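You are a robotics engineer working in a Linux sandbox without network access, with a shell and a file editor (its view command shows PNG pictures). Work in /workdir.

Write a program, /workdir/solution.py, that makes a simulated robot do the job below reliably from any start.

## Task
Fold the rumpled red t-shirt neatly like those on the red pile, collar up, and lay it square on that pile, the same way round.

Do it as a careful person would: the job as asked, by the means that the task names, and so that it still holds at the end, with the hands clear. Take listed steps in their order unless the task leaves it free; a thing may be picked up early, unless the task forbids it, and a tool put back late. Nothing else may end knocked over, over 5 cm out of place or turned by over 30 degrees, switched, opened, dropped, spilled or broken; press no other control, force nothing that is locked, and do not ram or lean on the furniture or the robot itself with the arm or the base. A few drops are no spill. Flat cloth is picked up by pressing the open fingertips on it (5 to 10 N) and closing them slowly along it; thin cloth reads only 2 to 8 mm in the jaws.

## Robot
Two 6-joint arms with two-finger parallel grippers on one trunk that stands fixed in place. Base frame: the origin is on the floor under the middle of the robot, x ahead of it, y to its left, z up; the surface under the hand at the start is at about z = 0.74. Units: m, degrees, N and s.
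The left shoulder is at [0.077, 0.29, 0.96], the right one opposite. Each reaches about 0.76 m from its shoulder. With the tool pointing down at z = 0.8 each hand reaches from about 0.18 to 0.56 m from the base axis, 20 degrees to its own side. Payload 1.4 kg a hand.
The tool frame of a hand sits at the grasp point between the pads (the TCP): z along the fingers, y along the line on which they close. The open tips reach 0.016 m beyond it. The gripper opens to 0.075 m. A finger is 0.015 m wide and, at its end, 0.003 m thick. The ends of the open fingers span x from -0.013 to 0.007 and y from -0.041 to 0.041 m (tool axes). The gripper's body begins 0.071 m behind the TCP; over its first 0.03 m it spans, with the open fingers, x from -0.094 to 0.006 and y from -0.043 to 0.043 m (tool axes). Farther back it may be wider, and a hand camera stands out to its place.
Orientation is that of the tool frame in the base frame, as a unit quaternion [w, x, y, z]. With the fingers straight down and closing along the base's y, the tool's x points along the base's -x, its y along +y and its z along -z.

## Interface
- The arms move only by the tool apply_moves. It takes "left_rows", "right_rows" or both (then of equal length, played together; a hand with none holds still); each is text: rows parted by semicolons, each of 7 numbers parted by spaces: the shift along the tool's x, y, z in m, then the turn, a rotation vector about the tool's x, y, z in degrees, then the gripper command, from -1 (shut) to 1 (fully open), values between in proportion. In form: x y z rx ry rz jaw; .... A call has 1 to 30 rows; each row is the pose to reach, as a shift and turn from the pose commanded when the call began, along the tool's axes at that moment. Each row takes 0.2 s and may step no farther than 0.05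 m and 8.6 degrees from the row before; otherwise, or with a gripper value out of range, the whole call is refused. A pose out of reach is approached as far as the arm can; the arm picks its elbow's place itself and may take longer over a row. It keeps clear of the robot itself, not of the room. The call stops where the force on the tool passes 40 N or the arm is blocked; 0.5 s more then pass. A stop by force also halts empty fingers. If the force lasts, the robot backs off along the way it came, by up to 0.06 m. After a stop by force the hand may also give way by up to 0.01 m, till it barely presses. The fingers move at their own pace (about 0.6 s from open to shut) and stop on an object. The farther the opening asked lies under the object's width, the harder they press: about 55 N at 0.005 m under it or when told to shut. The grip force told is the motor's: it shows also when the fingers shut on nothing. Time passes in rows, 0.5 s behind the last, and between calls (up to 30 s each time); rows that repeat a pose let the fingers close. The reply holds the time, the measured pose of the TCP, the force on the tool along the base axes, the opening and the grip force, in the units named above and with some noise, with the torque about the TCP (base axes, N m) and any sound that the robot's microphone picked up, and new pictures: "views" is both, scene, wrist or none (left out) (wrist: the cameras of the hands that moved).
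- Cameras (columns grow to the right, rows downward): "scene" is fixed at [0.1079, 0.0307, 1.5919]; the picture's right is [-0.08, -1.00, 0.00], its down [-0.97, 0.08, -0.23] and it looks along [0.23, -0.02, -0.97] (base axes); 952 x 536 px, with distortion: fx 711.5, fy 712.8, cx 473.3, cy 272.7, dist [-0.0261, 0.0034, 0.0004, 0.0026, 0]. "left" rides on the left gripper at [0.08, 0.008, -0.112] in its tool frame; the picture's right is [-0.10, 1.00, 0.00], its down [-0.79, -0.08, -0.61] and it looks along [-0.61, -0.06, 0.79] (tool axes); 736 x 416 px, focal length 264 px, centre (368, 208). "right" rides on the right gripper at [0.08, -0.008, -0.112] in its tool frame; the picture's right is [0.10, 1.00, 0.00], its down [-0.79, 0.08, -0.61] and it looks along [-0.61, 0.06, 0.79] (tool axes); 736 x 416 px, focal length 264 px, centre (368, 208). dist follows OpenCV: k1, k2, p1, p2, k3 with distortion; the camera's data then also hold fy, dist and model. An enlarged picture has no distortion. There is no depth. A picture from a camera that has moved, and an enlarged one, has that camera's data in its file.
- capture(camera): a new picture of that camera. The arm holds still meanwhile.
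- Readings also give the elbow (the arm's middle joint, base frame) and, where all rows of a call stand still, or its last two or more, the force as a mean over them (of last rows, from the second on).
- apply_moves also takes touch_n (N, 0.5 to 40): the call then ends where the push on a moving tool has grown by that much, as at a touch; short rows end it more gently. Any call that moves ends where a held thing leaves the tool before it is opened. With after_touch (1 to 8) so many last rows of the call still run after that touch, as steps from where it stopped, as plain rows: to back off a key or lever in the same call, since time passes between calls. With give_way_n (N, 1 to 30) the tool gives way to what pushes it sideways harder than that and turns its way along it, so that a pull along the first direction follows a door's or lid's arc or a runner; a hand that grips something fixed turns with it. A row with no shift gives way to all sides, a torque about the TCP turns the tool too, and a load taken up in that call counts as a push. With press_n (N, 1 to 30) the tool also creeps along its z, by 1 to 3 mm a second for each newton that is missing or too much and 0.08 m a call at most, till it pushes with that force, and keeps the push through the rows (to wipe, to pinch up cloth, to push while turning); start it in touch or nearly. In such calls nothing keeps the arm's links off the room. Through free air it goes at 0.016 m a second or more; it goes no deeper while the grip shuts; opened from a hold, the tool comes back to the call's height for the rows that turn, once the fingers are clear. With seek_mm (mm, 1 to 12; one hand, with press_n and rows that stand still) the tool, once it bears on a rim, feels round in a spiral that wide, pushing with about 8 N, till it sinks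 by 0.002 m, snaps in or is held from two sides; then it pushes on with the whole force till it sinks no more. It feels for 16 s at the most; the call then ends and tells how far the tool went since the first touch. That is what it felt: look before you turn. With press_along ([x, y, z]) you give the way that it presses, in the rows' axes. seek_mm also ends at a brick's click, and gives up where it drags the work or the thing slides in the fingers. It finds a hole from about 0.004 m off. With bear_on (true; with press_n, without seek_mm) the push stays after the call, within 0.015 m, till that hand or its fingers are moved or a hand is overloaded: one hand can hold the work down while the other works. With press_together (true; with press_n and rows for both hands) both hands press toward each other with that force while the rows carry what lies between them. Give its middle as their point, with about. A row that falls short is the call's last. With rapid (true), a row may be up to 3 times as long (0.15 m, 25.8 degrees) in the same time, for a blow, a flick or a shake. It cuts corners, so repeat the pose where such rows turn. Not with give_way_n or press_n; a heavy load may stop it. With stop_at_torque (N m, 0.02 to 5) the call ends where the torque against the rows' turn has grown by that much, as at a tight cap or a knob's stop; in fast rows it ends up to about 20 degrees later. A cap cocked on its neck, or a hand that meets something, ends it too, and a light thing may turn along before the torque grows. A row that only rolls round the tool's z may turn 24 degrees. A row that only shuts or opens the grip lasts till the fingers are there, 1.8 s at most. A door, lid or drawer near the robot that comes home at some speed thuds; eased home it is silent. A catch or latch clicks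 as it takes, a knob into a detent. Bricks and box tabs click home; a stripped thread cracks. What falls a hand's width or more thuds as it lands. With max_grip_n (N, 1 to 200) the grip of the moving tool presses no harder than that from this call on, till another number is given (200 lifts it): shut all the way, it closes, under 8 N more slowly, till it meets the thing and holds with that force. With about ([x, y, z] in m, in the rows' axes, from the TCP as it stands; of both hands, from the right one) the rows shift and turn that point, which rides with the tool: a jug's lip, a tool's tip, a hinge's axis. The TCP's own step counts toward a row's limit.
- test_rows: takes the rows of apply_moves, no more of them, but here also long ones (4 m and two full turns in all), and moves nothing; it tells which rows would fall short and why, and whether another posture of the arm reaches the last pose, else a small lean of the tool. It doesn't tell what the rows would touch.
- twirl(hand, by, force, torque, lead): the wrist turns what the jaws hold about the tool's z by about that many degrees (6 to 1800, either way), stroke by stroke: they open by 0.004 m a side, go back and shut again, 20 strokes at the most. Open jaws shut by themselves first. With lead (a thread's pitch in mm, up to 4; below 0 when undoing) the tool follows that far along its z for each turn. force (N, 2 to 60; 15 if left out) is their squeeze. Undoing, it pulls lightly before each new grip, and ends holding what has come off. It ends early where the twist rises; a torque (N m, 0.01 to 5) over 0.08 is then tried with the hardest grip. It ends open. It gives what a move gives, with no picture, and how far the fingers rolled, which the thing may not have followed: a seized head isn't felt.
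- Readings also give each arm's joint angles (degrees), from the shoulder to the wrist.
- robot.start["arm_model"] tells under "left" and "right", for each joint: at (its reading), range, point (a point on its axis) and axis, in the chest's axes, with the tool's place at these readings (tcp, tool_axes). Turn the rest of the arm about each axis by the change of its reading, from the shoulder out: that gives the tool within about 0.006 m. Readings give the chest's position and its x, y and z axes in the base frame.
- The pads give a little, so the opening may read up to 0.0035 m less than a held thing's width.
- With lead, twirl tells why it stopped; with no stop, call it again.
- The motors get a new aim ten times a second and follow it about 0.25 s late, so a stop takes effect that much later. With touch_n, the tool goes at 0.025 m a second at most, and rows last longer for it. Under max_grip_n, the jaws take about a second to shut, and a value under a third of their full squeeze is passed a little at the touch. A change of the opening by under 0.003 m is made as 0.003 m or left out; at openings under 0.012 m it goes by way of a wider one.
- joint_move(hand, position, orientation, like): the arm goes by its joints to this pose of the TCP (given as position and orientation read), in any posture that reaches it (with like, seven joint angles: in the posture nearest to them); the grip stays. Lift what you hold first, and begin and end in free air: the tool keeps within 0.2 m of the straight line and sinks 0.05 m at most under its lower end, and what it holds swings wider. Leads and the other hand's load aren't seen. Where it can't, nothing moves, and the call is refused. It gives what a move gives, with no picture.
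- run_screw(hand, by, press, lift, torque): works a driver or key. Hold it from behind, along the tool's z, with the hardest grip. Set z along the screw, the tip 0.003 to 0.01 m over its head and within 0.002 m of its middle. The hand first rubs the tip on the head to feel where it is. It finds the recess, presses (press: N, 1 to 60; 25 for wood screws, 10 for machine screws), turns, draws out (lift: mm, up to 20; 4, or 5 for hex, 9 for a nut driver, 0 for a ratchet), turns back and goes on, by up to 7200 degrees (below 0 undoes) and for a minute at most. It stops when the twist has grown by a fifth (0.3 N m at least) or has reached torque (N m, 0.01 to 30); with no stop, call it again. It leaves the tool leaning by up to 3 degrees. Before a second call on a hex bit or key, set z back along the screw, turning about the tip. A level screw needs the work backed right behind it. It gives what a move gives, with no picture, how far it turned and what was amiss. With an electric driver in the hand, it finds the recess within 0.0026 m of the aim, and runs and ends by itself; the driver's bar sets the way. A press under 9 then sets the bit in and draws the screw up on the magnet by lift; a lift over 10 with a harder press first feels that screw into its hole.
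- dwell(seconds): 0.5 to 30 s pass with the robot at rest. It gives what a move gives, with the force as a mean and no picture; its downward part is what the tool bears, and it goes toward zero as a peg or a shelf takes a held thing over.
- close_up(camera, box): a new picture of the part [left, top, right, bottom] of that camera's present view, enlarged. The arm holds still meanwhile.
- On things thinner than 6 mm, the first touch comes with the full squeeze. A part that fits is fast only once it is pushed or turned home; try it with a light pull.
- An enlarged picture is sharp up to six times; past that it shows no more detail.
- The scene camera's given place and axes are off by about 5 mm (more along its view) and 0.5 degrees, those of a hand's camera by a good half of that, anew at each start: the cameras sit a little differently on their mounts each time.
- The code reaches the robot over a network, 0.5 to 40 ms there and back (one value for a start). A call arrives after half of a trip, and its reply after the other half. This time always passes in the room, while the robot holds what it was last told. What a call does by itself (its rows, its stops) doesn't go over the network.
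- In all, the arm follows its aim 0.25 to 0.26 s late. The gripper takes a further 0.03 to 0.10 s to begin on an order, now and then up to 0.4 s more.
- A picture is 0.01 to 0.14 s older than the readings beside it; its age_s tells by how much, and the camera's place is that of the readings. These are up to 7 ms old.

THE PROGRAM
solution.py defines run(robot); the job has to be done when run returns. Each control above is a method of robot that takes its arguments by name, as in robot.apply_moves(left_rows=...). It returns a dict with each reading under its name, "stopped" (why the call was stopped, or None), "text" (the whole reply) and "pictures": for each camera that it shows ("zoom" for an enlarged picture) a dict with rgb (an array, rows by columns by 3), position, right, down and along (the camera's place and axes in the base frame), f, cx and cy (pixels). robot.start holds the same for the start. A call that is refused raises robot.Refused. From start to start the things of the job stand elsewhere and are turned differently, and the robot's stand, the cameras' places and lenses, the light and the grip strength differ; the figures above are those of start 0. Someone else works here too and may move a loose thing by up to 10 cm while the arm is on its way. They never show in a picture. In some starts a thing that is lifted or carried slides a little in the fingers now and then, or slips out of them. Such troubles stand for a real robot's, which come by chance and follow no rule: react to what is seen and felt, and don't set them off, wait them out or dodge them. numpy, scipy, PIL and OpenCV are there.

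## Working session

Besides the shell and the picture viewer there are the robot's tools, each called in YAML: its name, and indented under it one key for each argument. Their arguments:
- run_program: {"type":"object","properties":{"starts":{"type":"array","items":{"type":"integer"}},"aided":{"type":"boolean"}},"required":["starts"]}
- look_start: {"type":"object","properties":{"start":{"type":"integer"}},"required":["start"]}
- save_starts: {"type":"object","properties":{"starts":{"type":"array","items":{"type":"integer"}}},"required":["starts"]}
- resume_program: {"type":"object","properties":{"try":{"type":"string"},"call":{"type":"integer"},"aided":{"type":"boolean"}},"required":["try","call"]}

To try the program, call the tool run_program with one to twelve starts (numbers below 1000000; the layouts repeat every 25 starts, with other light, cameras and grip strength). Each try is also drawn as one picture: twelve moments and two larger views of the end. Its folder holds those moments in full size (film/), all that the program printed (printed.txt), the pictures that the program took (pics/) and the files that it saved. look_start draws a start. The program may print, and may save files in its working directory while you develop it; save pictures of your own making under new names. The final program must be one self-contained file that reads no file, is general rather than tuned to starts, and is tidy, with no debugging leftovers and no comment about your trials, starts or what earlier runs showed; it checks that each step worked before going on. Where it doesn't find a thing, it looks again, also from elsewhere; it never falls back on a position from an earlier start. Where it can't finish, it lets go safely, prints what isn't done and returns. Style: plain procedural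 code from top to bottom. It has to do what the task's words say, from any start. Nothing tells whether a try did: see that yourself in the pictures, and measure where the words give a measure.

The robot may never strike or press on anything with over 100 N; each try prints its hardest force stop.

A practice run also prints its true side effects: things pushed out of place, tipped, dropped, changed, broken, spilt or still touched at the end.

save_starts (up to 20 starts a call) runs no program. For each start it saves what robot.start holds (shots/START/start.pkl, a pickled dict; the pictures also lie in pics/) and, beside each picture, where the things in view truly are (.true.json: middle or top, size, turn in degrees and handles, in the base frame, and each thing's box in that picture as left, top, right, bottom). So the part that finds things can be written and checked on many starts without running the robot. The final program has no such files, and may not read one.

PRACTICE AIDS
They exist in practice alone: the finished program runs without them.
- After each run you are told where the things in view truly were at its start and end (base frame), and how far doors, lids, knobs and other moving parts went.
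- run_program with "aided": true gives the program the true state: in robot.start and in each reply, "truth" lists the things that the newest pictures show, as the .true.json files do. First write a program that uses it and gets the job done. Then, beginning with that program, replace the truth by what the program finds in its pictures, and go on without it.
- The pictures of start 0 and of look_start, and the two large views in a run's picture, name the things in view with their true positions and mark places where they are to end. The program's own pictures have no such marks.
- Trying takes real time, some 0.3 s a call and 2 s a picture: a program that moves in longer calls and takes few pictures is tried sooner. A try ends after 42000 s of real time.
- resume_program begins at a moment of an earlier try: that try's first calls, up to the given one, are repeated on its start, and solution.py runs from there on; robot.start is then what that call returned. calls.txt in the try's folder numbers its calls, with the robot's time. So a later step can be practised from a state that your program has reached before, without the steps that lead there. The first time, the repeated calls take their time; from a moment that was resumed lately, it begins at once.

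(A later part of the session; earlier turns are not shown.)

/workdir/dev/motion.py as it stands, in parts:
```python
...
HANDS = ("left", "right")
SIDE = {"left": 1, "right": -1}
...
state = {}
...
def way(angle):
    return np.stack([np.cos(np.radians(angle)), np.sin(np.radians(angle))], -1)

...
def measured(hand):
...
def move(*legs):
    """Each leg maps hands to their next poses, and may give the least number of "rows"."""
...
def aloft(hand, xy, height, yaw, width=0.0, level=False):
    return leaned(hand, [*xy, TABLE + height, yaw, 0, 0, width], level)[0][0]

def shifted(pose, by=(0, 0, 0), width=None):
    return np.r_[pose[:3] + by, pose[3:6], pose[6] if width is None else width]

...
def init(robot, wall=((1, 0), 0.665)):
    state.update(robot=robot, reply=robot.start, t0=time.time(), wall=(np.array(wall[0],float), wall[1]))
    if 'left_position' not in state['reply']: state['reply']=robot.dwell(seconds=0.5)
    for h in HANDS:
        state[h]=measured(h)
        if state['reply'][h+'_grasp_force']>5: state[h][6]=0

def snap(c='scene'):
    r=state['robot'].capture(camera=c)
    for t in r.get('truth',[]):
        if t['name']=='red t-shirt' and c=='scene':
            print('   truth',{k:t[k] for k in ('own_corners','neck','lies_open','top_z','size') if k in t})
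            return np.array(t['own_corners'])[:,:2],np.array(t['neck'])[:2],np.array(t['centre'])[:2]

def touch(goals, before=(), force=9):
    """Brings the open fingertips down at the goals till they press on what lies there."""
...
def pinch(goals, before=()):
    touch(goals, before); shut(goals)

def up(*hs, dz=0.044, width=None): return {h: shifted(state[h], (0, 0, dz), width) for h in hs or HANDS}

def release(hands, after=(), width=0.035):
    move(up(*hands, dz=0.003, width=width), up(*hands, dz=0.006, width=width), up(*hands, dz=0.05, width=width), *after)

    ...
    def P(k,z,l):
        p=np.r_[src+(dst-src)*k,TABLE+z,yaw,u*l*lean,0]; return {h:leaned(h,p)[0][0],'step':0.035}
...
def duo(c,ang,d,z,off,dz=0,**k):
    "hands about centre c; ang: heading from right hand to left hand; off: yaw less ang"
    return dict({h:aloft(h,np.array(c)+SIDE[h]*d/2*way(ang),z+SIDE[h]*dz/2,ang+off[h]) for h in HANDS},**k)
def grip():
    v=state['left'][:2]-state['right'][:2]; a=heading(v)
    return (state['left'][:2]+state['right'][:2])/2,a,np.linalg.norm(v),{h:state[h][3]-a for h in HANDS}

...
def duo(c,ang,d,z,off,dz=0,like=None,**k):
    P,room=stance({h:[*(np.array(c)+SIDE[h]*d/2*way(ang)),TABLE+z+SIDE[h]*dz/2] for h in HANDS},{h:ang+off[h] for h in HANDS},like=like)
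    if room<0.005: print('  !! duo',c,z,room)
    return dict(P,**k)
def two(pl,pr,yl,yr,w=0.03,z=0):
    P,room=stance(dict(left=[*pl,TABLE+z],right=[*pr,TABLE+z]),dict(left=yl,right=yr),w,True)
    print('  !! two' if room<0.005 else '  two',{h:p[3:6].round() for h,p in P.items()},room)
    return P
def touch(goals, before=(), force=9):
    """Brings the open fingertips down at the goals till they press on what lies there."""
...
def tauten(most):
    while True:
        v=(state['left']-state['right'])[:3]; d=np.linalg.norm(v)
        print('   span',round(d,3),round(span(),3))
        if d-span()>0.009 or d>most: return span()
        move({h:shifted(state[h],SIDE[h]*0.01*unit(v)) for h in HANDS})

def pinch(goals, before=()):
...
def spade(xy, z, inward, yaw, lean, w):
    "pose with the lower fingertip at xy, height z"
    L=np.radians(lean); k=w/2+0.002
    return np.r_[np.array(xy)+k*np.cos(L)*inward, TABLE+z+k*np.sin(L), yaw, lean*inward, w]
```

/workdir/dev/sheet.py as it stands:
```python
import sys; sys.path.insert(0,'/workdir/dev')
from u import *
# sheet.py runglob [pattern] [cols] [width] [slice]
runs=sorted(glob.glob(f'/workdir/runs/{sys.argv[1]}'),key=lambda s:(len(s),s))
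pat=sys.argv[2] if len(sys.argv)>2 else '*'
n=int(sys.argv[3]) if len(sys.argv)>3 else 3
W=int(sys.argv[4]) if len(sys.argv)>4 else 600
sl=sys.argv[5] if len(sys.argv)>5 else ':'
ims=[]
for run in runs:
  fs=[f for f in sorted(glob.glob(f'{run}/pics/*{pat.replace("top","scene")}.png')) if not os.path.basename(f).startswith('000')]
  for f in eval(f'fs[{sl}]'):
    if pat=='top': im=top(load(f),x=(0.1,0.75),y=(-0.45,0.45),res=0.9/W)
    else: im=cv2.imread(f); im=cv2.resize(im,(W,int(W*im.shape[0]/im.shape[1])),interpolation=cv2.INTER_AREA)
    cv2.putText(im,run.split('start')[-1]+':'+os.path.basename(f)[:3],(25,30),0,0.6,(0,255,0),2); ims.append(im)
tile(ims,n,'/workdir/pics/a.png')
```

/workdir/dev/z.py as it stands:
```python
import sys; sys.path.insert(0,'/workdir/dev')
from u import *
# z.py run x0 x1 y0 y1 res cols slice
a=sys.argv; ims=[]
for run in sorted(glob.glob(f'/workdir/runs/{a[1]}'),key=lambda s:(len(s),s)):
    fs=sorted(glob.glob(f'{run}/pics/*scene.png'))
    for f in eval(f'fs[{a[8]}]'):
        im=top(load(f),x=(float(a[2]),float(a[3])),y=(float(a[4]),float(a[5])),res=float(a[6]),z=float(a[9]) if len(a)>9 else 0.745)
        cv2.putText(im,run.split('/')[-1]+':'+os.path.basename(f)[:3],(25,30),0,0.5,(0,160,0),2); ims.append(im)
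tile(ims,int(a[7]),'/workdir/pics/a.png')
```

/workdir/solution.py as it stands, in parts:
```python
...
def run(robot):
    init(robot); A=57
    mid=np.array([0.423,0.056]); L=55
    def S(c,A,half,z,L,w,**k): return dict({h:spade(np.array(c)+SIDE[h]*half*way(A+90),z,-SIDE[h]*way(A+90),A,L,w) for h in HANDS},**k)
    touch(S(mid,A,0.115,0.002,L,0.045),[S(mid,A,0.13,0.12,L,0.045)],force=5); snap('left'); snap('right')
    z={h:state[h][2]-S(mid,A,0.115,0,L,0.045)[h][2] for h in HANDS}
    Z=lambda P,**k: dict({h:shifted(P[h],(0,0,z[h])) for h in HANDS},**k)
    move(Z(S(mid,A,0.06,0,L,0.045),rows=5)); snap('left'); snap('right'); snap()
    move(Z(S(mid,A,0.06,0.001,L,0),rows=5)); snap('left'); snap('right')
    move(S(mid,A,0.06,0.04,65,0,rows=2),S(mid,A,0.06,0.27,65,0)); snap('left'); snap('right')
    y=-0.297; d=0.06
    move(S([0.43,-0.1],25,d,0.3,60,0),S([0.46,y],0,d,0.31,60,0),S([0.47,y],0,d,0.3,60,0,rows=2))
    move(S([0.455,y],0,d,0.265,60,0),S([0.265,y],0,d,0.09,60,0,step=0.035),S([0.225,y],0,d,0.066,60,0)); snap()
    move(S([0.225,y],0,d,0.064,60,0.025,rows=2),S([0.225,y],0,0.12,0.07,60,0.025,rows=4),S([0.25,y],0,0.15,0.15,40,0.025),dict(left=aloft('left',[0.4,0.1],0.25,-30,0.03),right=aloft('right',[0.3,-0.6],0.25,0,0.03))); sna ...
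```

resume_program:
  try: "023_start100"
  call: 43
  aided: true

```text
start 100: the program ran to its end; ended at 89 s after 6 calls; force stops 1, the hardest at 61 N; side effects: none; picture: runs/025_start100/film.png
truly, at the start (base frame, m): red t-shirt middle [0.372, 0.009, 0.762], its own corners (two of the hem, then the upper outer ends) [[0.334, -0.031, 0.743], [0.374, 0.016, 0.742], [0.426, -0.036, 0.741], [0.289, 0.1, 0.741]], the middle of its top edge [0.402, 0.059, 0.742], 22% lying open; folded red t-shirt middle [0.333, -0.297, 0.771], turned -89.0 degrees; folded red t-shirt middle [0.344, -0.304, 0.75], turned -91.0 degrees; balancer pack middle [0.385, -0.547, 0.749], turned -86.0 degrees; fuse pack middle [0.305, -0.547, 0.748], turned -95.0 degrees; bolt pack middle [0.23, -0.547, 0.748], turned -83.0 degrees
truly, at the end (base frame, m): red t-shirt middle [0.428, 0.064, 0.749], its own corners (two of the hem, then the upper outer ends) [[0.235, -0.07, 0.742], [0.359, -0.133, 0.747], [0.456, 0.193, 0.76], [0.485, 0.151, 0.741]], the middle of its top edge [0.53, 0.226, 0.742], 53% lying open; folded red t-shirt middle [0.333, -0.297, 0.771], turned -89.0 degrees; folded red t-shirt middle [0.344, -0.304, 0.75], turned -91.0 degrees
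```

```bash
cd /workdir; cut -c1-200 runs/025_start100/log.txt; python3 dev/sheet.py '025_*' '*' 3 560 1:
```

```text
[13] t=85.8 lr | [0.337 0.111 0.783] [ 57.  46. -30.] e=[-1. -0.  1.] F=[1.7, -0.5, 4.7] w=0.0435 | [0.508 0.002 0.783] [57. -5. 58.] e=[0. 1. 1.] F=[-10.7, -2.1, 2.4] w=0.0462  
[18] t=87.8 lr | [0.339 0.109 0.767] [ 57.  47. -31.] e=[ 0. -2.  6.] F=[-3.3, 3.7, 9.9] w=0.0433 | [0.507 0.001 0.762] [57. -4. 58.] e=[-1.  0.  1.] F=[-9.8, -2.6, 5.6] w=0.0461  
[26] t=89.0 lr | [0.348 0.102 0.77 ] [ 57.  47. -32.] e=[-37.  21.   9.] F=[0.6, -0.5, 4.3] w=0.0461 | [0.497 0.009 0.765] [57. -8. 57.] e=[ 35. -22.   4.] F=[10.3, 2.9, -3.7] w=0.0461  ['stops so far
   truth {'own_corners': [[0.235, -0.07, 0.742], [0.359, -0.133, 0.747], [0.456, 0.193, 0.76], [0.485, 0.151, 0.741]], 'neck': [0.53, 0.226, 0.742], 'lies_open': 0.53, 'top_z': 0.78}
```

View /workdir/pics/a.png

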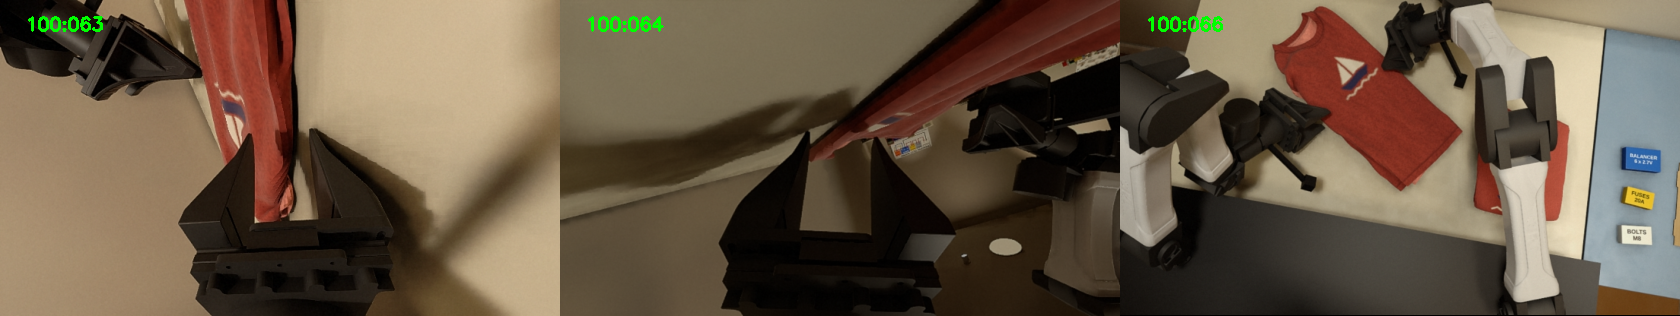

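```bash
cd /workdir; grep -o "\['stops.*" runs/025_start100/log.txt; python3 - <<'E'
s=open('solution.py').read()
s=s.replace("z={h:state[h][2]-S(","z={h:measured(h)[2]+0.003-S(")
s=s.replace("move(Z(S(mid,A,0.06,0,L,0.045),rows=5))","move(Z(S(mid,A,0.115,0,L,0.045)),Z(S(mid,A,0.06,0,L,0.045),rows=7))")
s=s.replace(",force=5); snap('left'); snap('right')",",force=5)")
open('solution.py','w').write(s)
E
```

```text
['stops so far: 1, the hardest at 61 N', 'stopped in row 4 (left hand): the force on the tool passed its limit at 61 N (the readings are from after the stop); the commanded pose is now the measured one']
```

resume_program:
  try: "023_start100"
  call: 43
  aided: true

```text
start 100: the program ran to its end; ended at 109 s after 17 calls; force stops 0; side effects: none; picture: runs/026_start100/film.png
truly, at the start (base frame, m): red t-shirt middle [0.372, 0.009, 0.762], its own corners (two of the hem, then the upper outer ends) [[0.334, -0.031, 0.743], [0.374, 0.016, 0.742], [0.426, -0.036, 0.741], [0.289, 0.1, 0.741]], the middle of its top edge [0.402, 0.059, 0.742], 22% lying open; folded red t-shirt middle [0.333, -0.297, 0.771], turned -89.0 degrees; folded red t-shirt middle [0.344, -0.304, 0.75], turned -91.0 degrees; balancer pack middle [0.385, -0.547, 0.749], turned -86.0 degrees; fuse pack middle [0.305, -0.547, 0.748], turned -95.0 degrees; bolt pack middle [0.23, -0.547, 0.748], turned -83.0 degrees
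truly, at the end (base frame, m): red t-shirt middle [0.302, -0.299, 0.794], its own corners (two of the hem, then the upper outer ends) [[0.401, -0.221, 0.783], [0.36, -0.389, 0.786], [0.381, -0.289, 0.789], [0.347, -0.228, 0.787]], the middle of its top edge [0.419, -0.303, 0.783], 32% lying open; fuse pack middle [0.305, -0.547, 0.748], turned -95.0 degrees; bolt pack middle [0.23, -0.547, 0.748], turned -83.0 degrees; flat card box inner wall middle [0.31, -0.657, 0.741], turned to -0.0 degrees (shut 90.0, open 0.0); balancer pack middle [0.385, -0.547, 0.749], turned -86.0 degrees; flat card box wall top middle [0.31, -0.688, 0.741], turned to -0.0 degrees (shut 90.0, open 0.0); flat card box front wall middle [0.31, -0.719, 0.741], turned to -0.0 degrees (shut 90.0, open 0.0); flat card box left front ear middle [0.429, -0.72, 0.741], turned to -0.0 degrees (shut 90.0, open 0.0); flat card box middle [0.31, -0.82, 0.741], turned -180.0 degrees; flat card box left side middle [0.429, -0.82, 0.741], turned to -0.0 degrees (shut 90.0, open 0.0); folded red t-shirt middle [0.33, -0.297, 0.771], turned -88.0 degrees; folded red t-shirt middle [0.341, -0.304, 0.75], turned -91.0 degrees; flat card box back wall middle [0.31, -0.922, 0.741], turned to -0.0 degrees (shut 90.0, open 0.0); flat card box left back ear middle [0.429, -0.92, 0.741], turned to 0.0 degrees (shut 90.0, open 0.0); box leaflet middle [0.579, -0.892, 0.88], turned -90.0 degrees
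truly, parts that move: flat card box inner wall turns from 90 (shut) to 0 (open) degrees: -0 at the start, -0 to -0 on the way, -0 at the end; flat card box wall top turns from 90 (shut) to 0 (open) degrees: -0 at the start, -0 to -0 on the way, -0 at the end; flat card box front wall turns from 90 (shut) to 0 (open) degrees: -0 at the start, -0 to -0 on the way, -0 at the end; flat card box left front ear turns from 90 (shut) to 0 (open) degrees: -0 at the start, -0 to -0 on the way, -0 at the end; flat card box left side turns from 90 (shut) to 0 (open) degrees: -0 at the start, -0 to -0 on the way, -0 at the end; flat card box back wall turns from 90 (shut) to 0 (open) degrees: -0 at the start, -0 to -0 on the way, -0 at the end; flat card box left back ear turns from 90 (shut) to 0 (open) degrees: 0 at the start, 0 to 0 on the way, 0 at the end
```

```bash
cd /workdir; cut -c1-200 runs/026_start100/log.txt; python3 dev/sheet.py '026_*' '*' 3 560 1:
```

```text
[14] t=85.9 lr | [0.337 0.111 0.783] [ 57.  46. -30.] e=[-1. -0.  1.] F=[2.0, -0.6, 4.8] w=0.0435 | [0.508 0.001 0.783] [57. -5. 58.] e=[ 0. -0.  1.] F=[-6.5, -0.8, 1.2] w=0.0462  
[20] t=88.3 lr | [0.34  0.108 0.768] [ 57.  47. -31.] e=[ 1. -3.  7.] F=[-3.3, 3.9, 7.6] w=0.046 | [0.506 0.002 0.763] [57. -5. 58.] e=[-1.  1.  2.] F=[-6.3, -1.9, 4.4] w=0.0461  
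[43] t=91.6 lr | [0.383 0.081 0.772] [ 57.  46. -30.] e=[-1. -1.  1.] F=[-0.2, 0.7, -0.1] w=0.0462 | [0.463 0.031 0.767] [ 57. -19.  52.] e=[2. 0. 1.] F=[-3.2, -1.4, 1.4] w=0.0462  
   truth {'own_corners': [[0.235, -0.068, 0.744], [0.359, -0.133, 0.747], [0.456, 0.192, 0.761], [0.485, 0.151, 0.741]], 'neck': [0.53, 0.226, 0.742], 'lies_open': 0.49, 'top_z': 0.78}
[79] t=93.3 lr | [0.376 0.085 0.759] [ 57.  47. -31.] e=[ 2. -3.  5.] F=[0.2, -0.6, 3.8] w=0.0032 | [0.467 0.028 0.757] [ 56. -16.  56.] e=[-5.  4.  9.] F=[10.2, 3.8, 1.0] w=0.0044  
[154] t=96.5 lr | [0.371 0.089 1.009] [ 57.  54. -35.] e=[-2.  1. -2.] F=[0.6, -1.5, -4.7] w=0.0032 | [0.472 0.022 1.008] [ 56. -11.  69.] e=[-0. -1. -3.] F=[0.2, 1.2, -3.4] w=0.0044  
[232] t=100.7 lr | [ 0.467 -0.239  1.044] [  0.   9. -72.] e=[-3. -1.  3.] F=[-11.2, 8.3, -1.9] w=0.0031 | [ 0.47  -0.356  1.041] [ 0. 35. 55.] e=[-0.  0. -1.] F=[-3.8, 4.5, -3.3] w=0.0043  
[317] t=104.4 lr | [ 0.224 -0.241  0.815] [ -1.  -2. -57.] e=[-1. -3.  7.] F=[-3.1, 5.1, 3.6] w=0.003 | [ 0.226 -0.355  0.808] [-0.  1. 60.] e=[1. 1. 1.] F=[-1.0, 2.5, 2.4] w=0.0042  
   truth {'own_corners': [[0.4, -0.221, 0.783], [0.36, -0.389, 0.786], [0.381, -0.289, 0.789], [0.347, -0.229, 0.787]], 'neck': [0.418, -0.303, 0.783], 'lies_open': 0.31, 'top_z': 0.839}
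[365] t=108.6 lr | [0.399 0.1   0.992] [-30.   9.  -6.] e=[-1. -0.  2.] F=[-3.1, 1.8, -3.1] w=0.031 | [ 0.299 -0.599  0.99 ] [-0.  6. -8.] e=[-1.  1.  0.] F=[-6.4, 6.4, -3.6] w=0.0311  
   truth {'own_corners': [[0.401, -0.221, 0.783], [0.36, -0.389, 0.786], [0.381, -0.289, 0.789], [0.347, -0.228, 0.787]], 'neck': [0.419, -0.303, 0.783], 'lies_open': 0.32, 'top_z': 0.837}
```

View /workdir/pics/a.png

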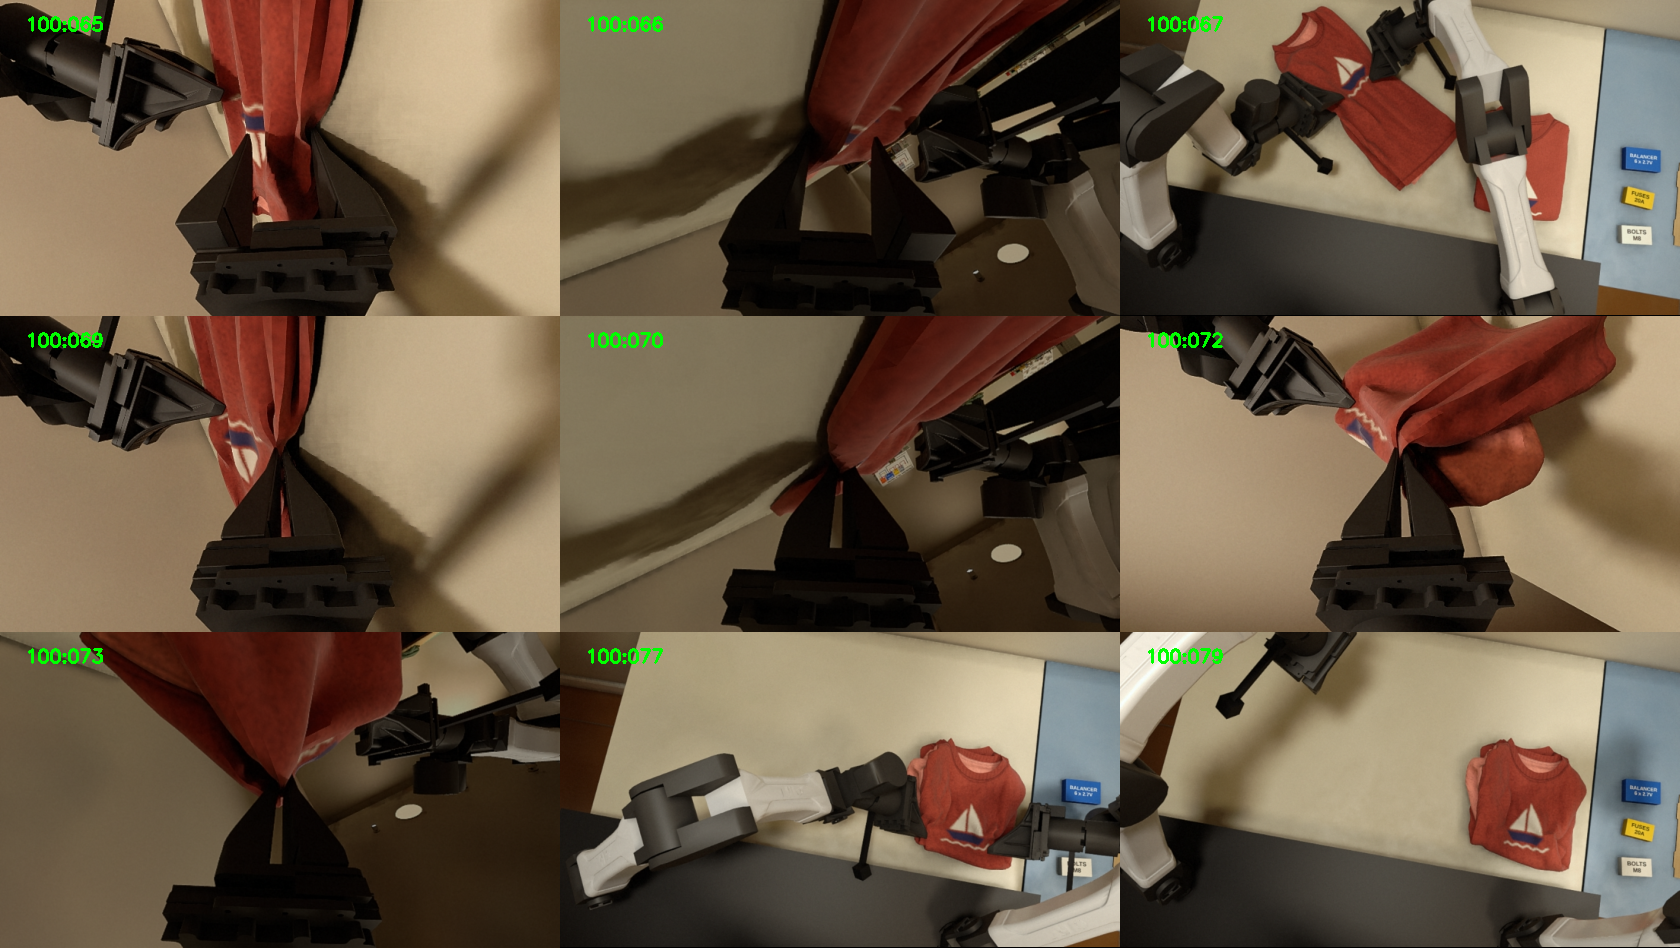

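```bash
cd /workdir; cat > solution.py <<'E'
import sys; sys.path.insert(0,'/workdir/dev')
from motion import *
from motion import print
def run(robot):
    init(robot); A=57
    mid=np.array([0.423,0.056]); L=55; b=0.078
    def S(c,A,half,z,L,w,**k): return dict({h:spade(np.array(c)+SIDE[h]*half*way(A+90),z,-SIDE[h]*way(A+90),A,L,w) for h in HANDS},**k)
    touch(S(mid,A,0.112,0.002,L,0.045),[S(mid,A,0.13,0.12,L,0.045)],force=5)
    z={h:measured(h)[2]+0.002-S(mid,A,0.112,0,L,0.045)[h][2] for h in HANDS}
    Z=lambda P,**k: dict({h:shifted(P[h],(0,0,z[h])) for h in HANDS},**k)
    move(Z(S(mid,A,0.112,0,L,0.045)),Z(S(mid,A,b,0,L,0.045),rows=4),Z(S(mid,A,b-0.006,0.003,L,0),rows=5)); snap('left'); snap('right')
    move(S(mid,A,b,0.03,65,0,rows=2)); d=tauten(0.19)/2; snap()
    move(S(mid,A,d,0.27,65,0)); snap('left'); snap('right')
    y=-0.297
    move(S([0.44,-0.1],25,d,0.3,60,0),S([0.48,y],0,d,0.31,60,0),S([0.49,y],0,d,0.3,60,0,rows=2))
    move(S([0.48,y],0,d,0.265,60,0),S([0.40,y],0,d,0.19,60,0,step=0.035)); snap('left'); snap('right')
    move(S([0.285,y],0,d,0.085,60,0,step=0.035),S([0.24,y],0,d,0.066,60,0)); snap()
    move(S([0.24,y],0,d,0.062,60,0.025,rows=2),S([0.24,y],0,0.125,0.064,60,0.025,rows=3),S([0.25,y],0,0.15,0.15,40,0.025),dict(left=aloft('left',[0.4,0.1],0.25,-30,0.03),right=aloft('right',[0.3,-0.6],0.25,0,0.03))); snap()
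    robot.close_up(camera='scene',box=[500,140,880,410])
E
python3 dev/dry.py 100
```

```text
  !! tight right [ 5.0400e-01  3.0000e-03  7.7200e-01  5.7000e+01 -1.0177e+01  6.7949e+01
dry time 31.5
```

resume_program:
  try: "023_start100"
  call: 43
  aided: true

```text
start 100: the program ran to its end; ended at 111 s after 20 calls; force stops 0; side effects: none; picture: runs/027_start100/film.png
truly, at the start (base frame, m): red t-shirt middle [0.372, 0.009, 0.762], its own corners (two of the hem, then the upper outer ends) [[0.334, -0.031, 0.743], [0.374, 0.016, 0.742], [0.426, -0.036, 0.741], [0.289, 0.1, 0.741]], the middle of its top edge [0.402, 0.059, 0.742], 22% lying open; folded red t-shirt middle [0.333, -0.297, 0.771], turned -89.0 degrees; folded red t-shirt middle [0.344, -0.304, 0.75], turned -91.0 degrees; balancer pack middle [0.385, -0.547, 0.749], turned -86.0 degrees; fuse pack middle [0.305, -0.547, 0.748], turned -95.0 degrees; bolt pack middle [0.23, -0.547, 0.748], turned -83.0 degrees
truly, at the end (base frame, m): red t-shirt middle [0.325, -0.293, 0.787], its own corners (two of the hem, then the upper outer ends) [[0.416, -0.201, 0.763], [0.405, -0.396, 0.776], [0.392, -0.306, 0.788], [0.364, -0.188, 0.745]], the middle of its top edge [0.439, -0.294, 0.783], 36% lying open; fuse pack middle [0.305, -0.547, 0.748], turned -95.0 degrees; bolt pack middle [0.23, -0.547, 0.748], turned -83.0 degrees; flat card box inner wall middle [0.31, -0.657, 0.741], turned to -0.0 degrees (shut 90.0, open 0.0); balancer pack middle [0.385, -0.547, 0.749], turned -86.0 degrees; flat card box wall top middle [0.31, -0.688, 0.741], turned to -0.0 degrees (shut 90.0, open 0.0); flat card box front wall middle [0.31, -0.719, 0.741], turned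 to -0.0 degrees (shut 90.0, open 0.0); flat card box left front ear middle [0.429, -0.72, 0.741], turned to -0.0 degrees (shut 90.0, open 0.0); flat card box middle [0.31, -0.82, 0.741], turned -180.0 degrees; flat card box left side middle [0.429, -0.82, 0.741], turned to -0.0 degrees (shut 90.0, open 0.0); folded red t-shirt middle [0.333, -0.297, 0.771], turned -89.0 degrees; folded red t-shirt middle [0.344, -0.304, 0.75], turned -91.0 degrees; flat card box back wall middle [0.31, -0.922, 0.741], turned to -0.0 degrees (shut 90.0, open 0.0); box leaflet middle [0.579, -0.892, 0.88], turned -90.0 degrees; flat card box left back ear middle [0.429, -0.92, 0.741], turned to 0.0 degrees (shut 90.0, open 0.0)
truly, parts that move: flat card box inner wall turns from 90 (shut) to 0 (open) degrees: -0 at the start, -0 to -0 on the way, -0 at the end; flat card box wall top turns from 90 (shut) to 0 (open) degrees: -0 at the start, -0 to -0 on the way, -0 at the end; flat card box front wall turns from 90 (shut) to 0 (open) degrees: -0 at the start, -0 to -0 on the way, -0 at the end; flat card box left side turns from 90 (shut) to 0 (open) degrees: -0 at the start, -0 to -0 on the way, -0 at the end; flat card box back wall turns from 90 (shut) to 0 (open) degrees: -0 at the start, -0 to -0 on the way, -0 at the end; flat card box left back ear turns from 90 (shut) to 0 (open) degrees: 0 at the start, 0 to 0 on the way, 0 at the end; flat card box left front ear turns from 90 (shut) to 0 (open) degrees: -0 at the start, -0 to -0 on the way, -0 at the end
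```

```bash
cd /workdir; cut -c1-200 runs/027_start100/log.txt | tail -14; python3 dev/sheet.py '027_*' '*' 3 600 1:
```

```text
[21] t=87.8 lr | [0.341 0.107 0.767] [ 57.  47. -31.] e=[ 0. -2.  6.] F=[-3.1, 2.5, 9.0] w=0.0433 | [0.505 0.003 0.764] [57. -5. 59.] e=[-0.  1.  3.] F=[8.8, -0.4, 1.3] w=0.0461  
[130] t=92.3 lr | [0.364 0.093 0.757] [ 57.  47. -31.] e=[ 1. -1.  3.] F=[0.4, -0.9, 4.6] w=0.0026 | [0.48  0.02  0.756] [ 56. -15.  55.] e=[-2.  3.  5.] F=[-11.8, -2.6, 5.5] w=0.0026  
[230] t=94.2 lr | [0.36  0.096 0.775] [ 57.  47. -31.] e=[ 1. -2.  4.] F=[0.2, 0.6, -3.1] w=0.0026 | [0.49  0.014 0.775] [ 56. -10.  68.] e=[2. 0. 3.] F=[7.1, 1.6, 8.6] w=0.0026  
   span 0.154 0.154
[262] t=95.0 lr | [0.354 0.101 0.779] [ 57.  48. -31.] e=[ 4. -2.  7.] F=[1.0, -2.9, -6.0] w=0.0026 | [0.49  0.012 0.778] [ 55. -12.  69.] e=[-6.  3.  6.] F=[-11.2, 2.2, 7.1] w=0.0026  
   span 0.174 0.163
   truth {'own_corners': [[0.245, -0.068, 0.743], [0.37, -0.128, 0.747], [0.456, 0.19, 0.759], [0.485, 0.148, 0.741]], 'neck': [0.531, 0.22, 0.742], 'lies_open': 0.51, 'top_z': 0.788}
[354] t=97.2 lr | [0.354 0.1   1.013] [ 57.  55. -36.] e=[-1.  0.  1.] F=[1.2, -0.5, -2.1] w=0.0026 | [0.487 0.013 1.013] [ 56. -11.  68.] e=[-3.  1.  1.] F=[-12.9, -0.6, -2.1] w=0.0026  
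[571] t=101.6 lr | [ 0.486 -0.218  1.046] [ -0.   9. -72.] e=[-4. -1.  4.] F=[-12.3, 7.2, -2.8] w=0.0026 | [ 0.489 -0.375  1.043] [-0. 35. 54.] e=[-1.  3.  1.] F=[-5.4, 6.4, -3.0] w=0.0026  
[644] t=104.2 lr | [ 0.397 -0.218  0.934] [ -0.  -0. -61.] e=[-3. -2.  3.] F=[7.2, -6.6, -0.5] w=0.0026 | [ 0.4   -0.374  0.933] [-0. 25. 55.] e=[-0.  3.  1.] F=[4.9, -4.6, -0.2] w=0.0026  
[712] t=106.2 lr | [ 0.239 -0.22   0.815] [ -1.  -1. -57.] e=[-1. -4.  7.] F=[2.8, -4.6, -2.8] w=0.0026 | [ 0.243 -0.373  0.81 ] [-1.  1. 61.] e=[3. 4. 2.] F=[0.9, -0.4, -0.1] w=0.0026  
   truth {'own_corners': [[0.415, -0.2, 0.763], [0.405, -0.396, 0.777], [0.392, -0.306, 0.789], [0.363, -0.188, 0.745]], 'neck': [0.439, -0.294, 0.783], 'lies_open': 0.35, 'top_z': 0.829}
[774] t=110.7 lr | [0.399 0.099 0.991] [-30.   9.  -5.] e=[-1. -1.  1.] F=[-4.2, 3.4, -2.3] w=0.0311 | [ 0.3   -0.599  0.99 ] [-0.  6. -8.] e=[0. 1. 0.] F=[-3.9, 3.7, -3.4] w=0.0307  
   truth {'own_corners': [[0.416, -0.201, 0.763], [0.405, -0.396, 0.776], [0.392, -0.306, 0.788], [0.364, -0.188, 0.745]], 'neck': [0.439, -0.294, 0.783], 'lies_open': 0.36, 'top_z': 0.834}
```

View /workdir/pics/a.png

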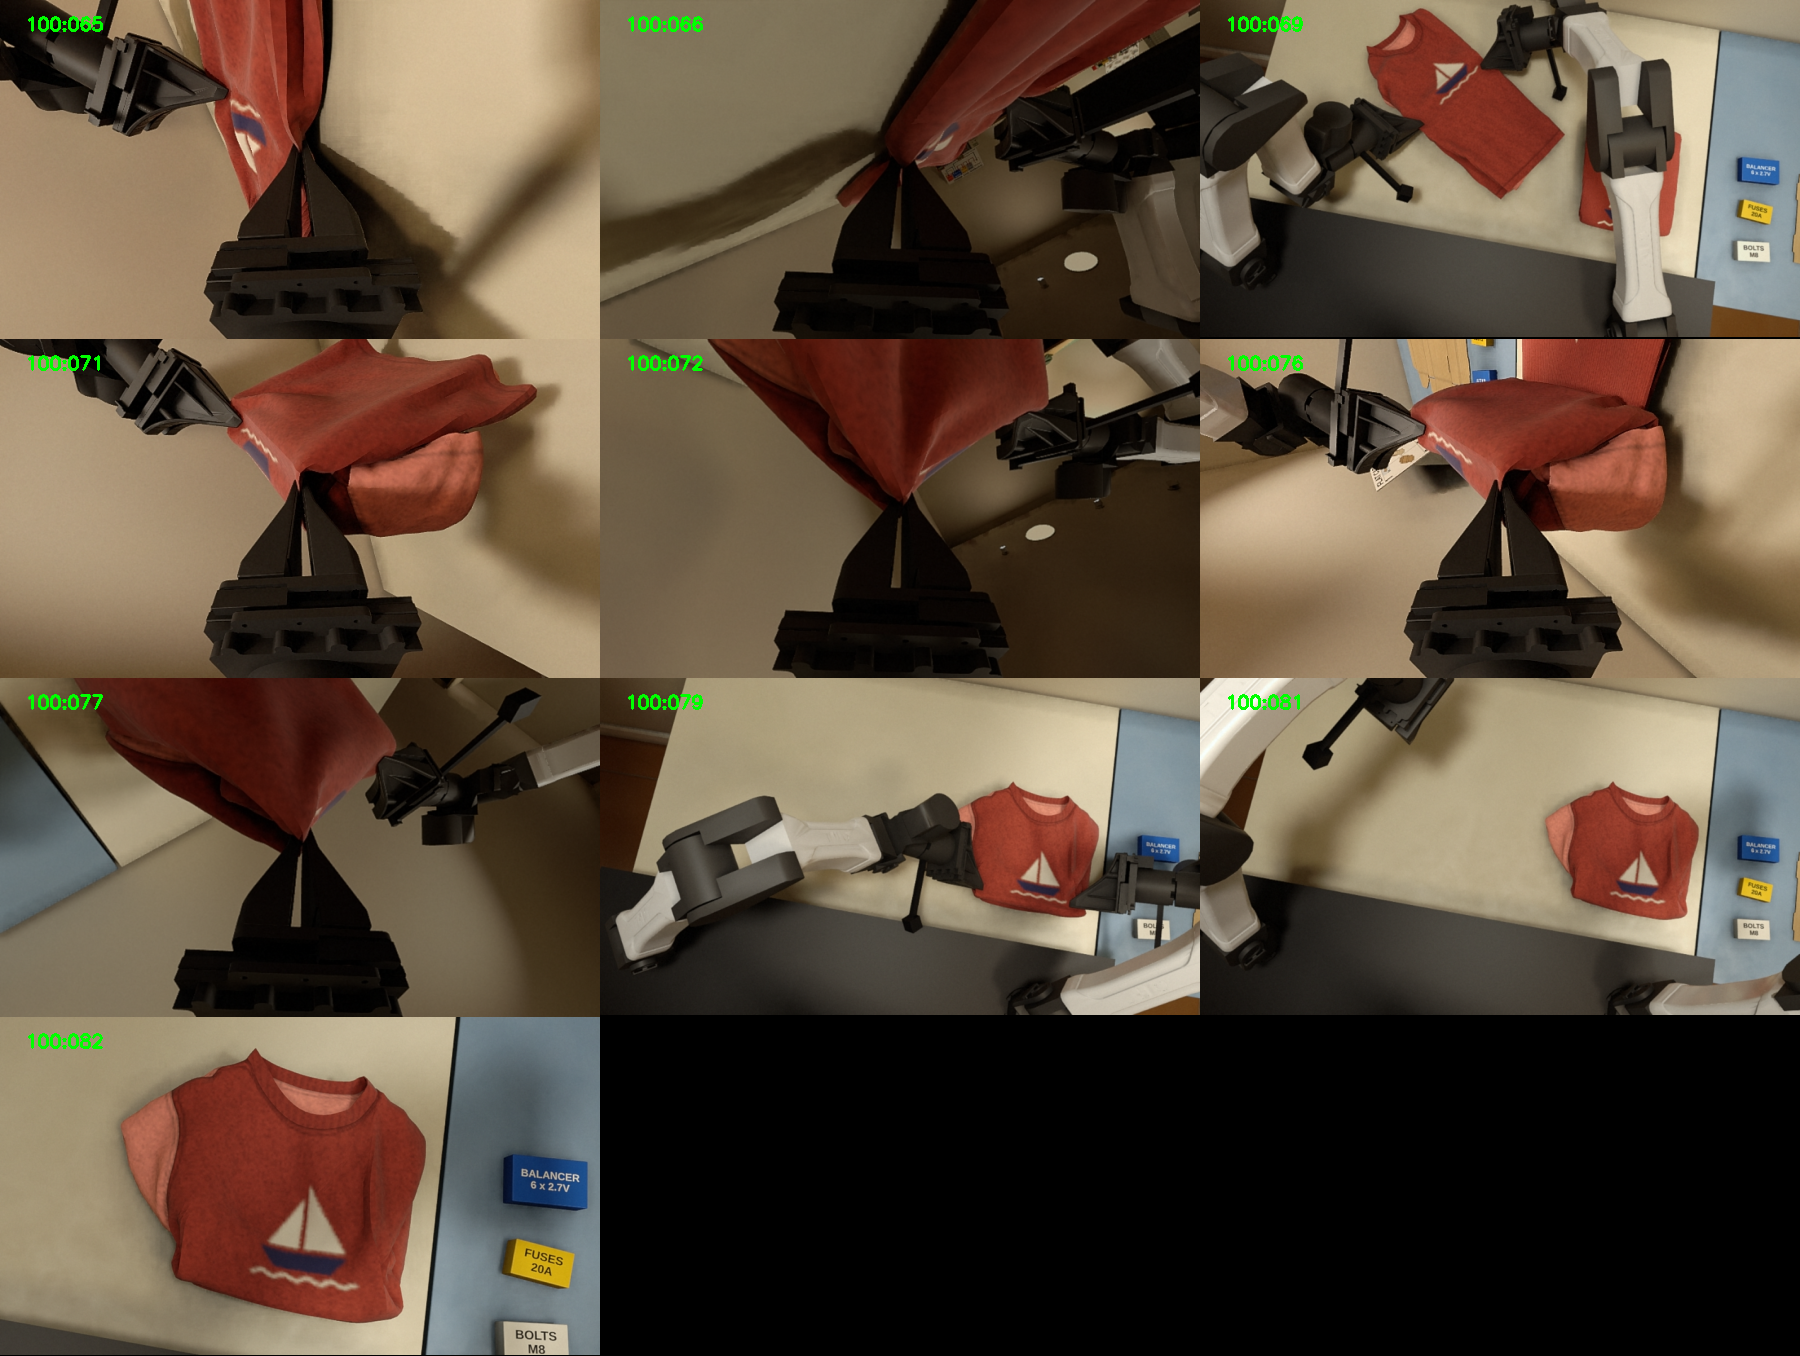

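```bash
cd /workdir; cat runs/011_start50/solution.py; cat runs/011_start50/calls.txt | tail -4; python3 dev/sheet.py '01[015]_*' top 6 320 -2:
```

```text
import sys; sys.path.insert(0,'/workdir/dev')
from lib import *
from lib import print
def run(robot):
    init(robot); v=which()//25
    hem=(0.297,-0.046)
    pinch(dict(right=(hem,ori(55,0))),0.03,z0=0.759,pre=[dict(left=([0.27,0.3,0.9],ori(0)),right=([*hem,0.9],ori(55,0)))])
    go(dict(right=([hem[0],hem[1]-0.02,0.845],)),dict(right=auto('right',[0.30,-0.24,0.86],15)))
    c,n,m=look()
    cuff=c[3]+[0.025,-0.028]
    pinch(dict(left=(cuff,ori(0,0))),0.03,z0=0.757)
    d=0.38; k=dict(y=0.0)
    go(dict(left=([*cuff,0.845],)),both(0.42,1.1,0.35,**k),both(0.58,1.15,d,dz=0.04,**k),both(0.54,1.07,d,dz=0.04,**k),both(0.37,0.88,d,dz=0.02,**k),both(0.27,0.80,d,dx=-0.03,dz=-0.02,**k))
    rel(dict(right=([0.3,-0.33,0.93],ori(0)))); c,n,m=look()
    pr=c[2]+0.028*unit(m-c[2])
    pinch(dict(right=at('right',pr)))
    d=[0.42,0.44][v%2]; k=dict(y=0.12)
    go(up('right'),both(0.45,1.0,d-0.03,dx=-0.06,**k),both(0.55,1.16,d,**k),both(0.58,1.13,d,n=3,**k),both(0.53,1.04,d,**k),both(0.34,0.85,d,**k),both(0.24,0.775,d,**k))
    if v<2:
        rel(dict(left=([0.27,0.42,0.9],ori(0)))); c,n,m=look()
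        pl=c[1]+0.033*unit(m-c[1])
        pinch(dict(left=at('left',pl)))
        d=[0.32,0.35][v]; k=dict(y=0.1)
        go(up(),both(0.4,1.0,0.27,dx=0.12,**k),both(0.56,1.23,d,dz=-0.07,**k),both(0.59,1.22,d,dz=-0.07,n=3,**k),both(0.54,1.13,d,dz=-0.07,**k),both(0.35,0.93,d,dz=-0.07,**k),both(0.23,0.77,d,dx=0.07,**k))
        look()
    else:
        rel(); c,n,m=look()
        pl=c[0]+0.033*unit(m-c[0]); pr=c[1]+0.033*unit(m-c[1])
        pinch(dict(left=at('left',pl,-10),right=at('right',pr,10)))
        d=np.linalg.norm(pl-pr)-0.015; k=dict(y=0.1)
        if v==2: go(up(),both(0.4,1.0,d,**k),both(0.29,1.21,d,**k),both(0.24,1.19,d,n=4,**k),both(0.25,1.14,d,**k),both(0.42,0.96,d,**k),both(0.58,0.79,d,**k),both(0.61,0.77,d,**k))
        else: go(up(),both(0.5,1.0,d,**k),both(0.56,1.21,d,**k),both(0.6,1.19,d,n=4,**k),both(0.59,1.14,d,**k),both(0.42,0.96,d,**k),both(0.26,0.79,d,**k),both(0.23,0.77,d,**k))
    rel(); look()
18 39.6 s apply_moves
19 46.4 s apply_moves
20 47.6 s apply_moves
21 47.6 s capture
```

View /workdir/pics/a.png

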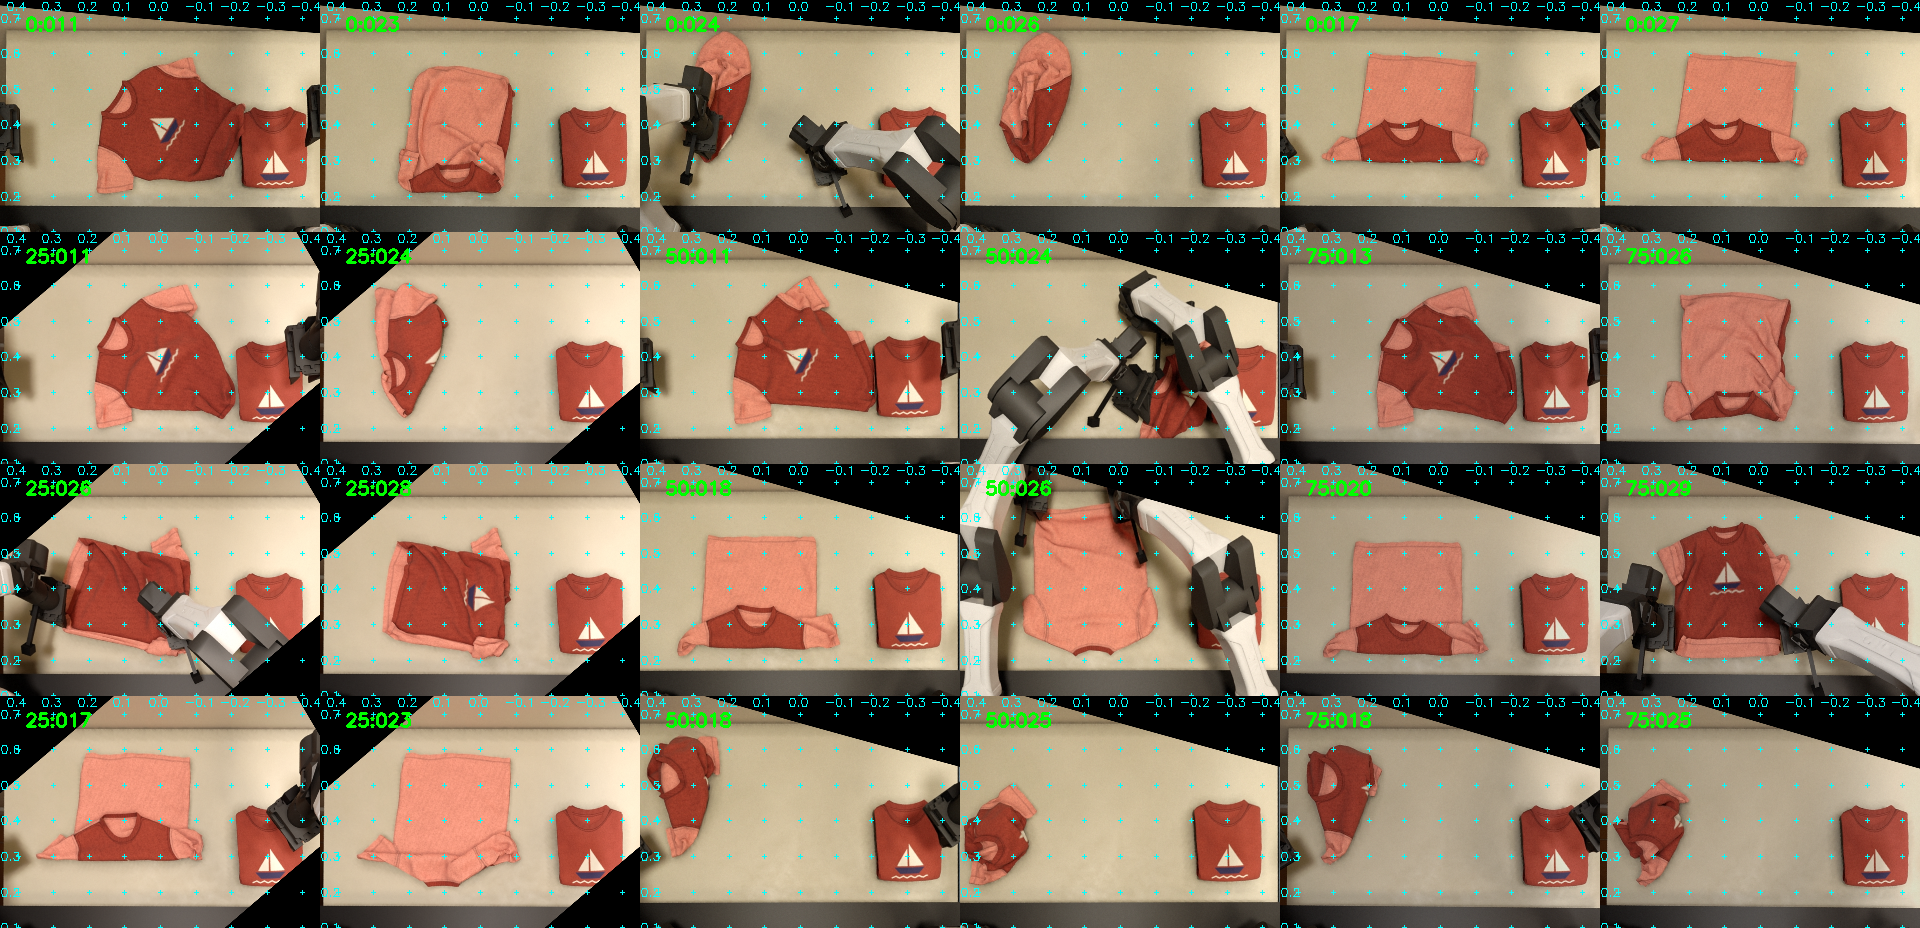

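```bash
cd /workdir; cat > solution.py <<'E'
import sys; sys.path.insert(0,'/workdir/dev')
from motion import *
from motion import print
def run(robot):
    init(robot); W=[dict(left=aloft('left',[0.25,0.45],0.15,0,0.03),right=aloft('right',[0.3,-0.33],0.17,30,0.035))]
    pinch(two([0.222,0.247],[0.232,-0.038],0,0,0.045))
    c,a,d,off=grip(); y=0.1
    D=lambda x,z,**k: duo([x,y],90,d,z,off,**k)
    move(up(),D(0.33,0.26),D(0.3,0.45)); d=tauten(0.30)
    move(D(0.225,0.44),D(0.22,0.40),D(0.25,0.35),D(0.39,0.21),D(0.55,0.05),D(0.6,0.012))
    release(HANDS,W,0.03); c,n,m=snap()
E
python3 dev/dry.py 100
```

```text
dry time 18.2
```

resume_program:
  try: "022_start100"
  call: 31
  aided: true

```text
start 100: the program ran to its end; ended at 78 s after 7 calls; force stops 0; side effects: none; picture: runs/028_start100/film.png
truly, at the start (base frame, m): red t-shirt middle [0.372, 0.009, 0.762], its own corners (two of the hem, then the upper outer ends) [[0.334, -0.031, 0.743], [0.374, 0.016, 0.742], [0.426, -0.036, 0.741], [0.289, 0.1, 0.741]], the middle of its top edge [0.402, 0.059, 0.742], 22% lying open; folded red t-shirt middle [0.333, -0.297, 0.771], turned -89.0 degrees; folded red t-shirt middle [0.344, -0.304, 0.75], turned -91.0 degrees; balancer pack middle [0.385, -0.547, 0.749], turned -86.0 degrees; fuse pack middle [0.305, -0.547, 0.748], turned -95.0 degrees; bolt pack middle [0.23, -0.547, 0.748], turned -83.0 degrees
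truly, at the end (base frame, m): red t-shirt middle [0.473, 0.076, 0.746], its own corners (two of the hem, then the upper outer ends) [[0.577, 0.231, 0.749], [0.582, -0.047, 0.753], [0.388, -0.151, 0.749], [0.342, 0.245, 0.762]], the middle of its top edge [0.285, 0.072, 0.747], 76% lying open; folded red t-shirt middle [0.333, -0.297, 0.771], turned -89.0 degrees; folded red t-shirt middle [0.344, -0.304, 0.75], turned -91.0 degrees; bolt pack middle [0.23, -0.547, 0.748], turned -83.0 degrees; balancer pack middle [0.385, -0.547, 0.749], turned -86.0 degrees
```

```bash
cd /workdir; cut -c1-200 runs/028_start100/log.txt | tail -14; tail -1 runs/028*/calls.txt; python3 dev/z.py '028_*' 0.12 0.7 -0.25 0.4 0.0008 1 -1: 0.745
```

```text
  two {'left': array([  0., -15.,  -0.]), 'right': array([  0., -15.,  -0.])} 0.017371705448891835
[19] t=63.1 lr | [0.222 0.246 0.742] [ -0. -15.  -0.] e=[-0. -1.  3.] F=[0.2, 0.0, 5.8] w=0.0456 | [ 0.229 -0.037  0.746] [ -0. -16.   0.] e=[-3.  1.  7.] F=[-0.7, -1.3, 8.9] w=0.0453  
[45] t=64.2 lr | [0.217 0.242 0.743] [  0. -16.  -2.] e=[-3. -5.  3.] F=[2.1, -2.1, 0.0] w=0.002 | [ 0.224 -0.031  0.747] [ -1. -17.   2.] e=[-6.  7.  7.] F=[0.4, -0.6, 9.8] w=0.0033  
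[122] t=67.7 lr | [0.301 0.239 1.19 ] [-3. 50. -2.] e=[ 1. -4.  0.] F=[1.8, -0.2, -2.3] w=0.002 | [ 0.301 -0.038  1.191] [-2. 30. 31.] e=[1. 5. 1.] F=[-1.2, -1.0, -5.4] w=0.0032  
   span 0.285 0.277
[137] t=68.5 lr | [0.301 0.245 1.191] [-3. 50. -3.] e=[ 1. -8.  1.] F=[0.0, -5.2, -0.7] w=0.002 | [ 0.3   -0.045  1.193] [-2. 30. 31.] e=[-0.  8.  3.] F=[2.7, 6.2, 6.3] w=0.0032  
   span 0.305 0.29
[250] t=74.5 lr | [0.602 0.237 0.756] [-2. 40. -2.] e=[ 2. -8.  4.] F=[4.5, -2.4, 0.4] w=0.002 | [ 0.602 -0.036  0.756] [-2. 40.  2.] e=[2. 8. 4.] F=[-2.2, -0.2, 3.5] w=0.0032  
[281] t=78.4 lr | [0.252 0.45  0.89 ] [-0. -0. -0.] e=[ 2. -0. -0.] F=[-2.1, -1.8, -0.4] w=0.03 | [ 0.3   -0.331  0.912] [30. -0. -1.] e=[ 0. -1.  2.] F=[1.5, 0.5, -0.3] w=0.0362  
   truth {'own_corners': [[0.577, 0.231, 0.749], [0.582, -0.047, 0.753], [0.388, -0.151, 0.749], [0.342, 0.245, 0.762]], 'neck': [0.285, 0.072, 0.747], 'lies_open': 0.76, 'top_z': 0.772}
38 78.4 s capture
```

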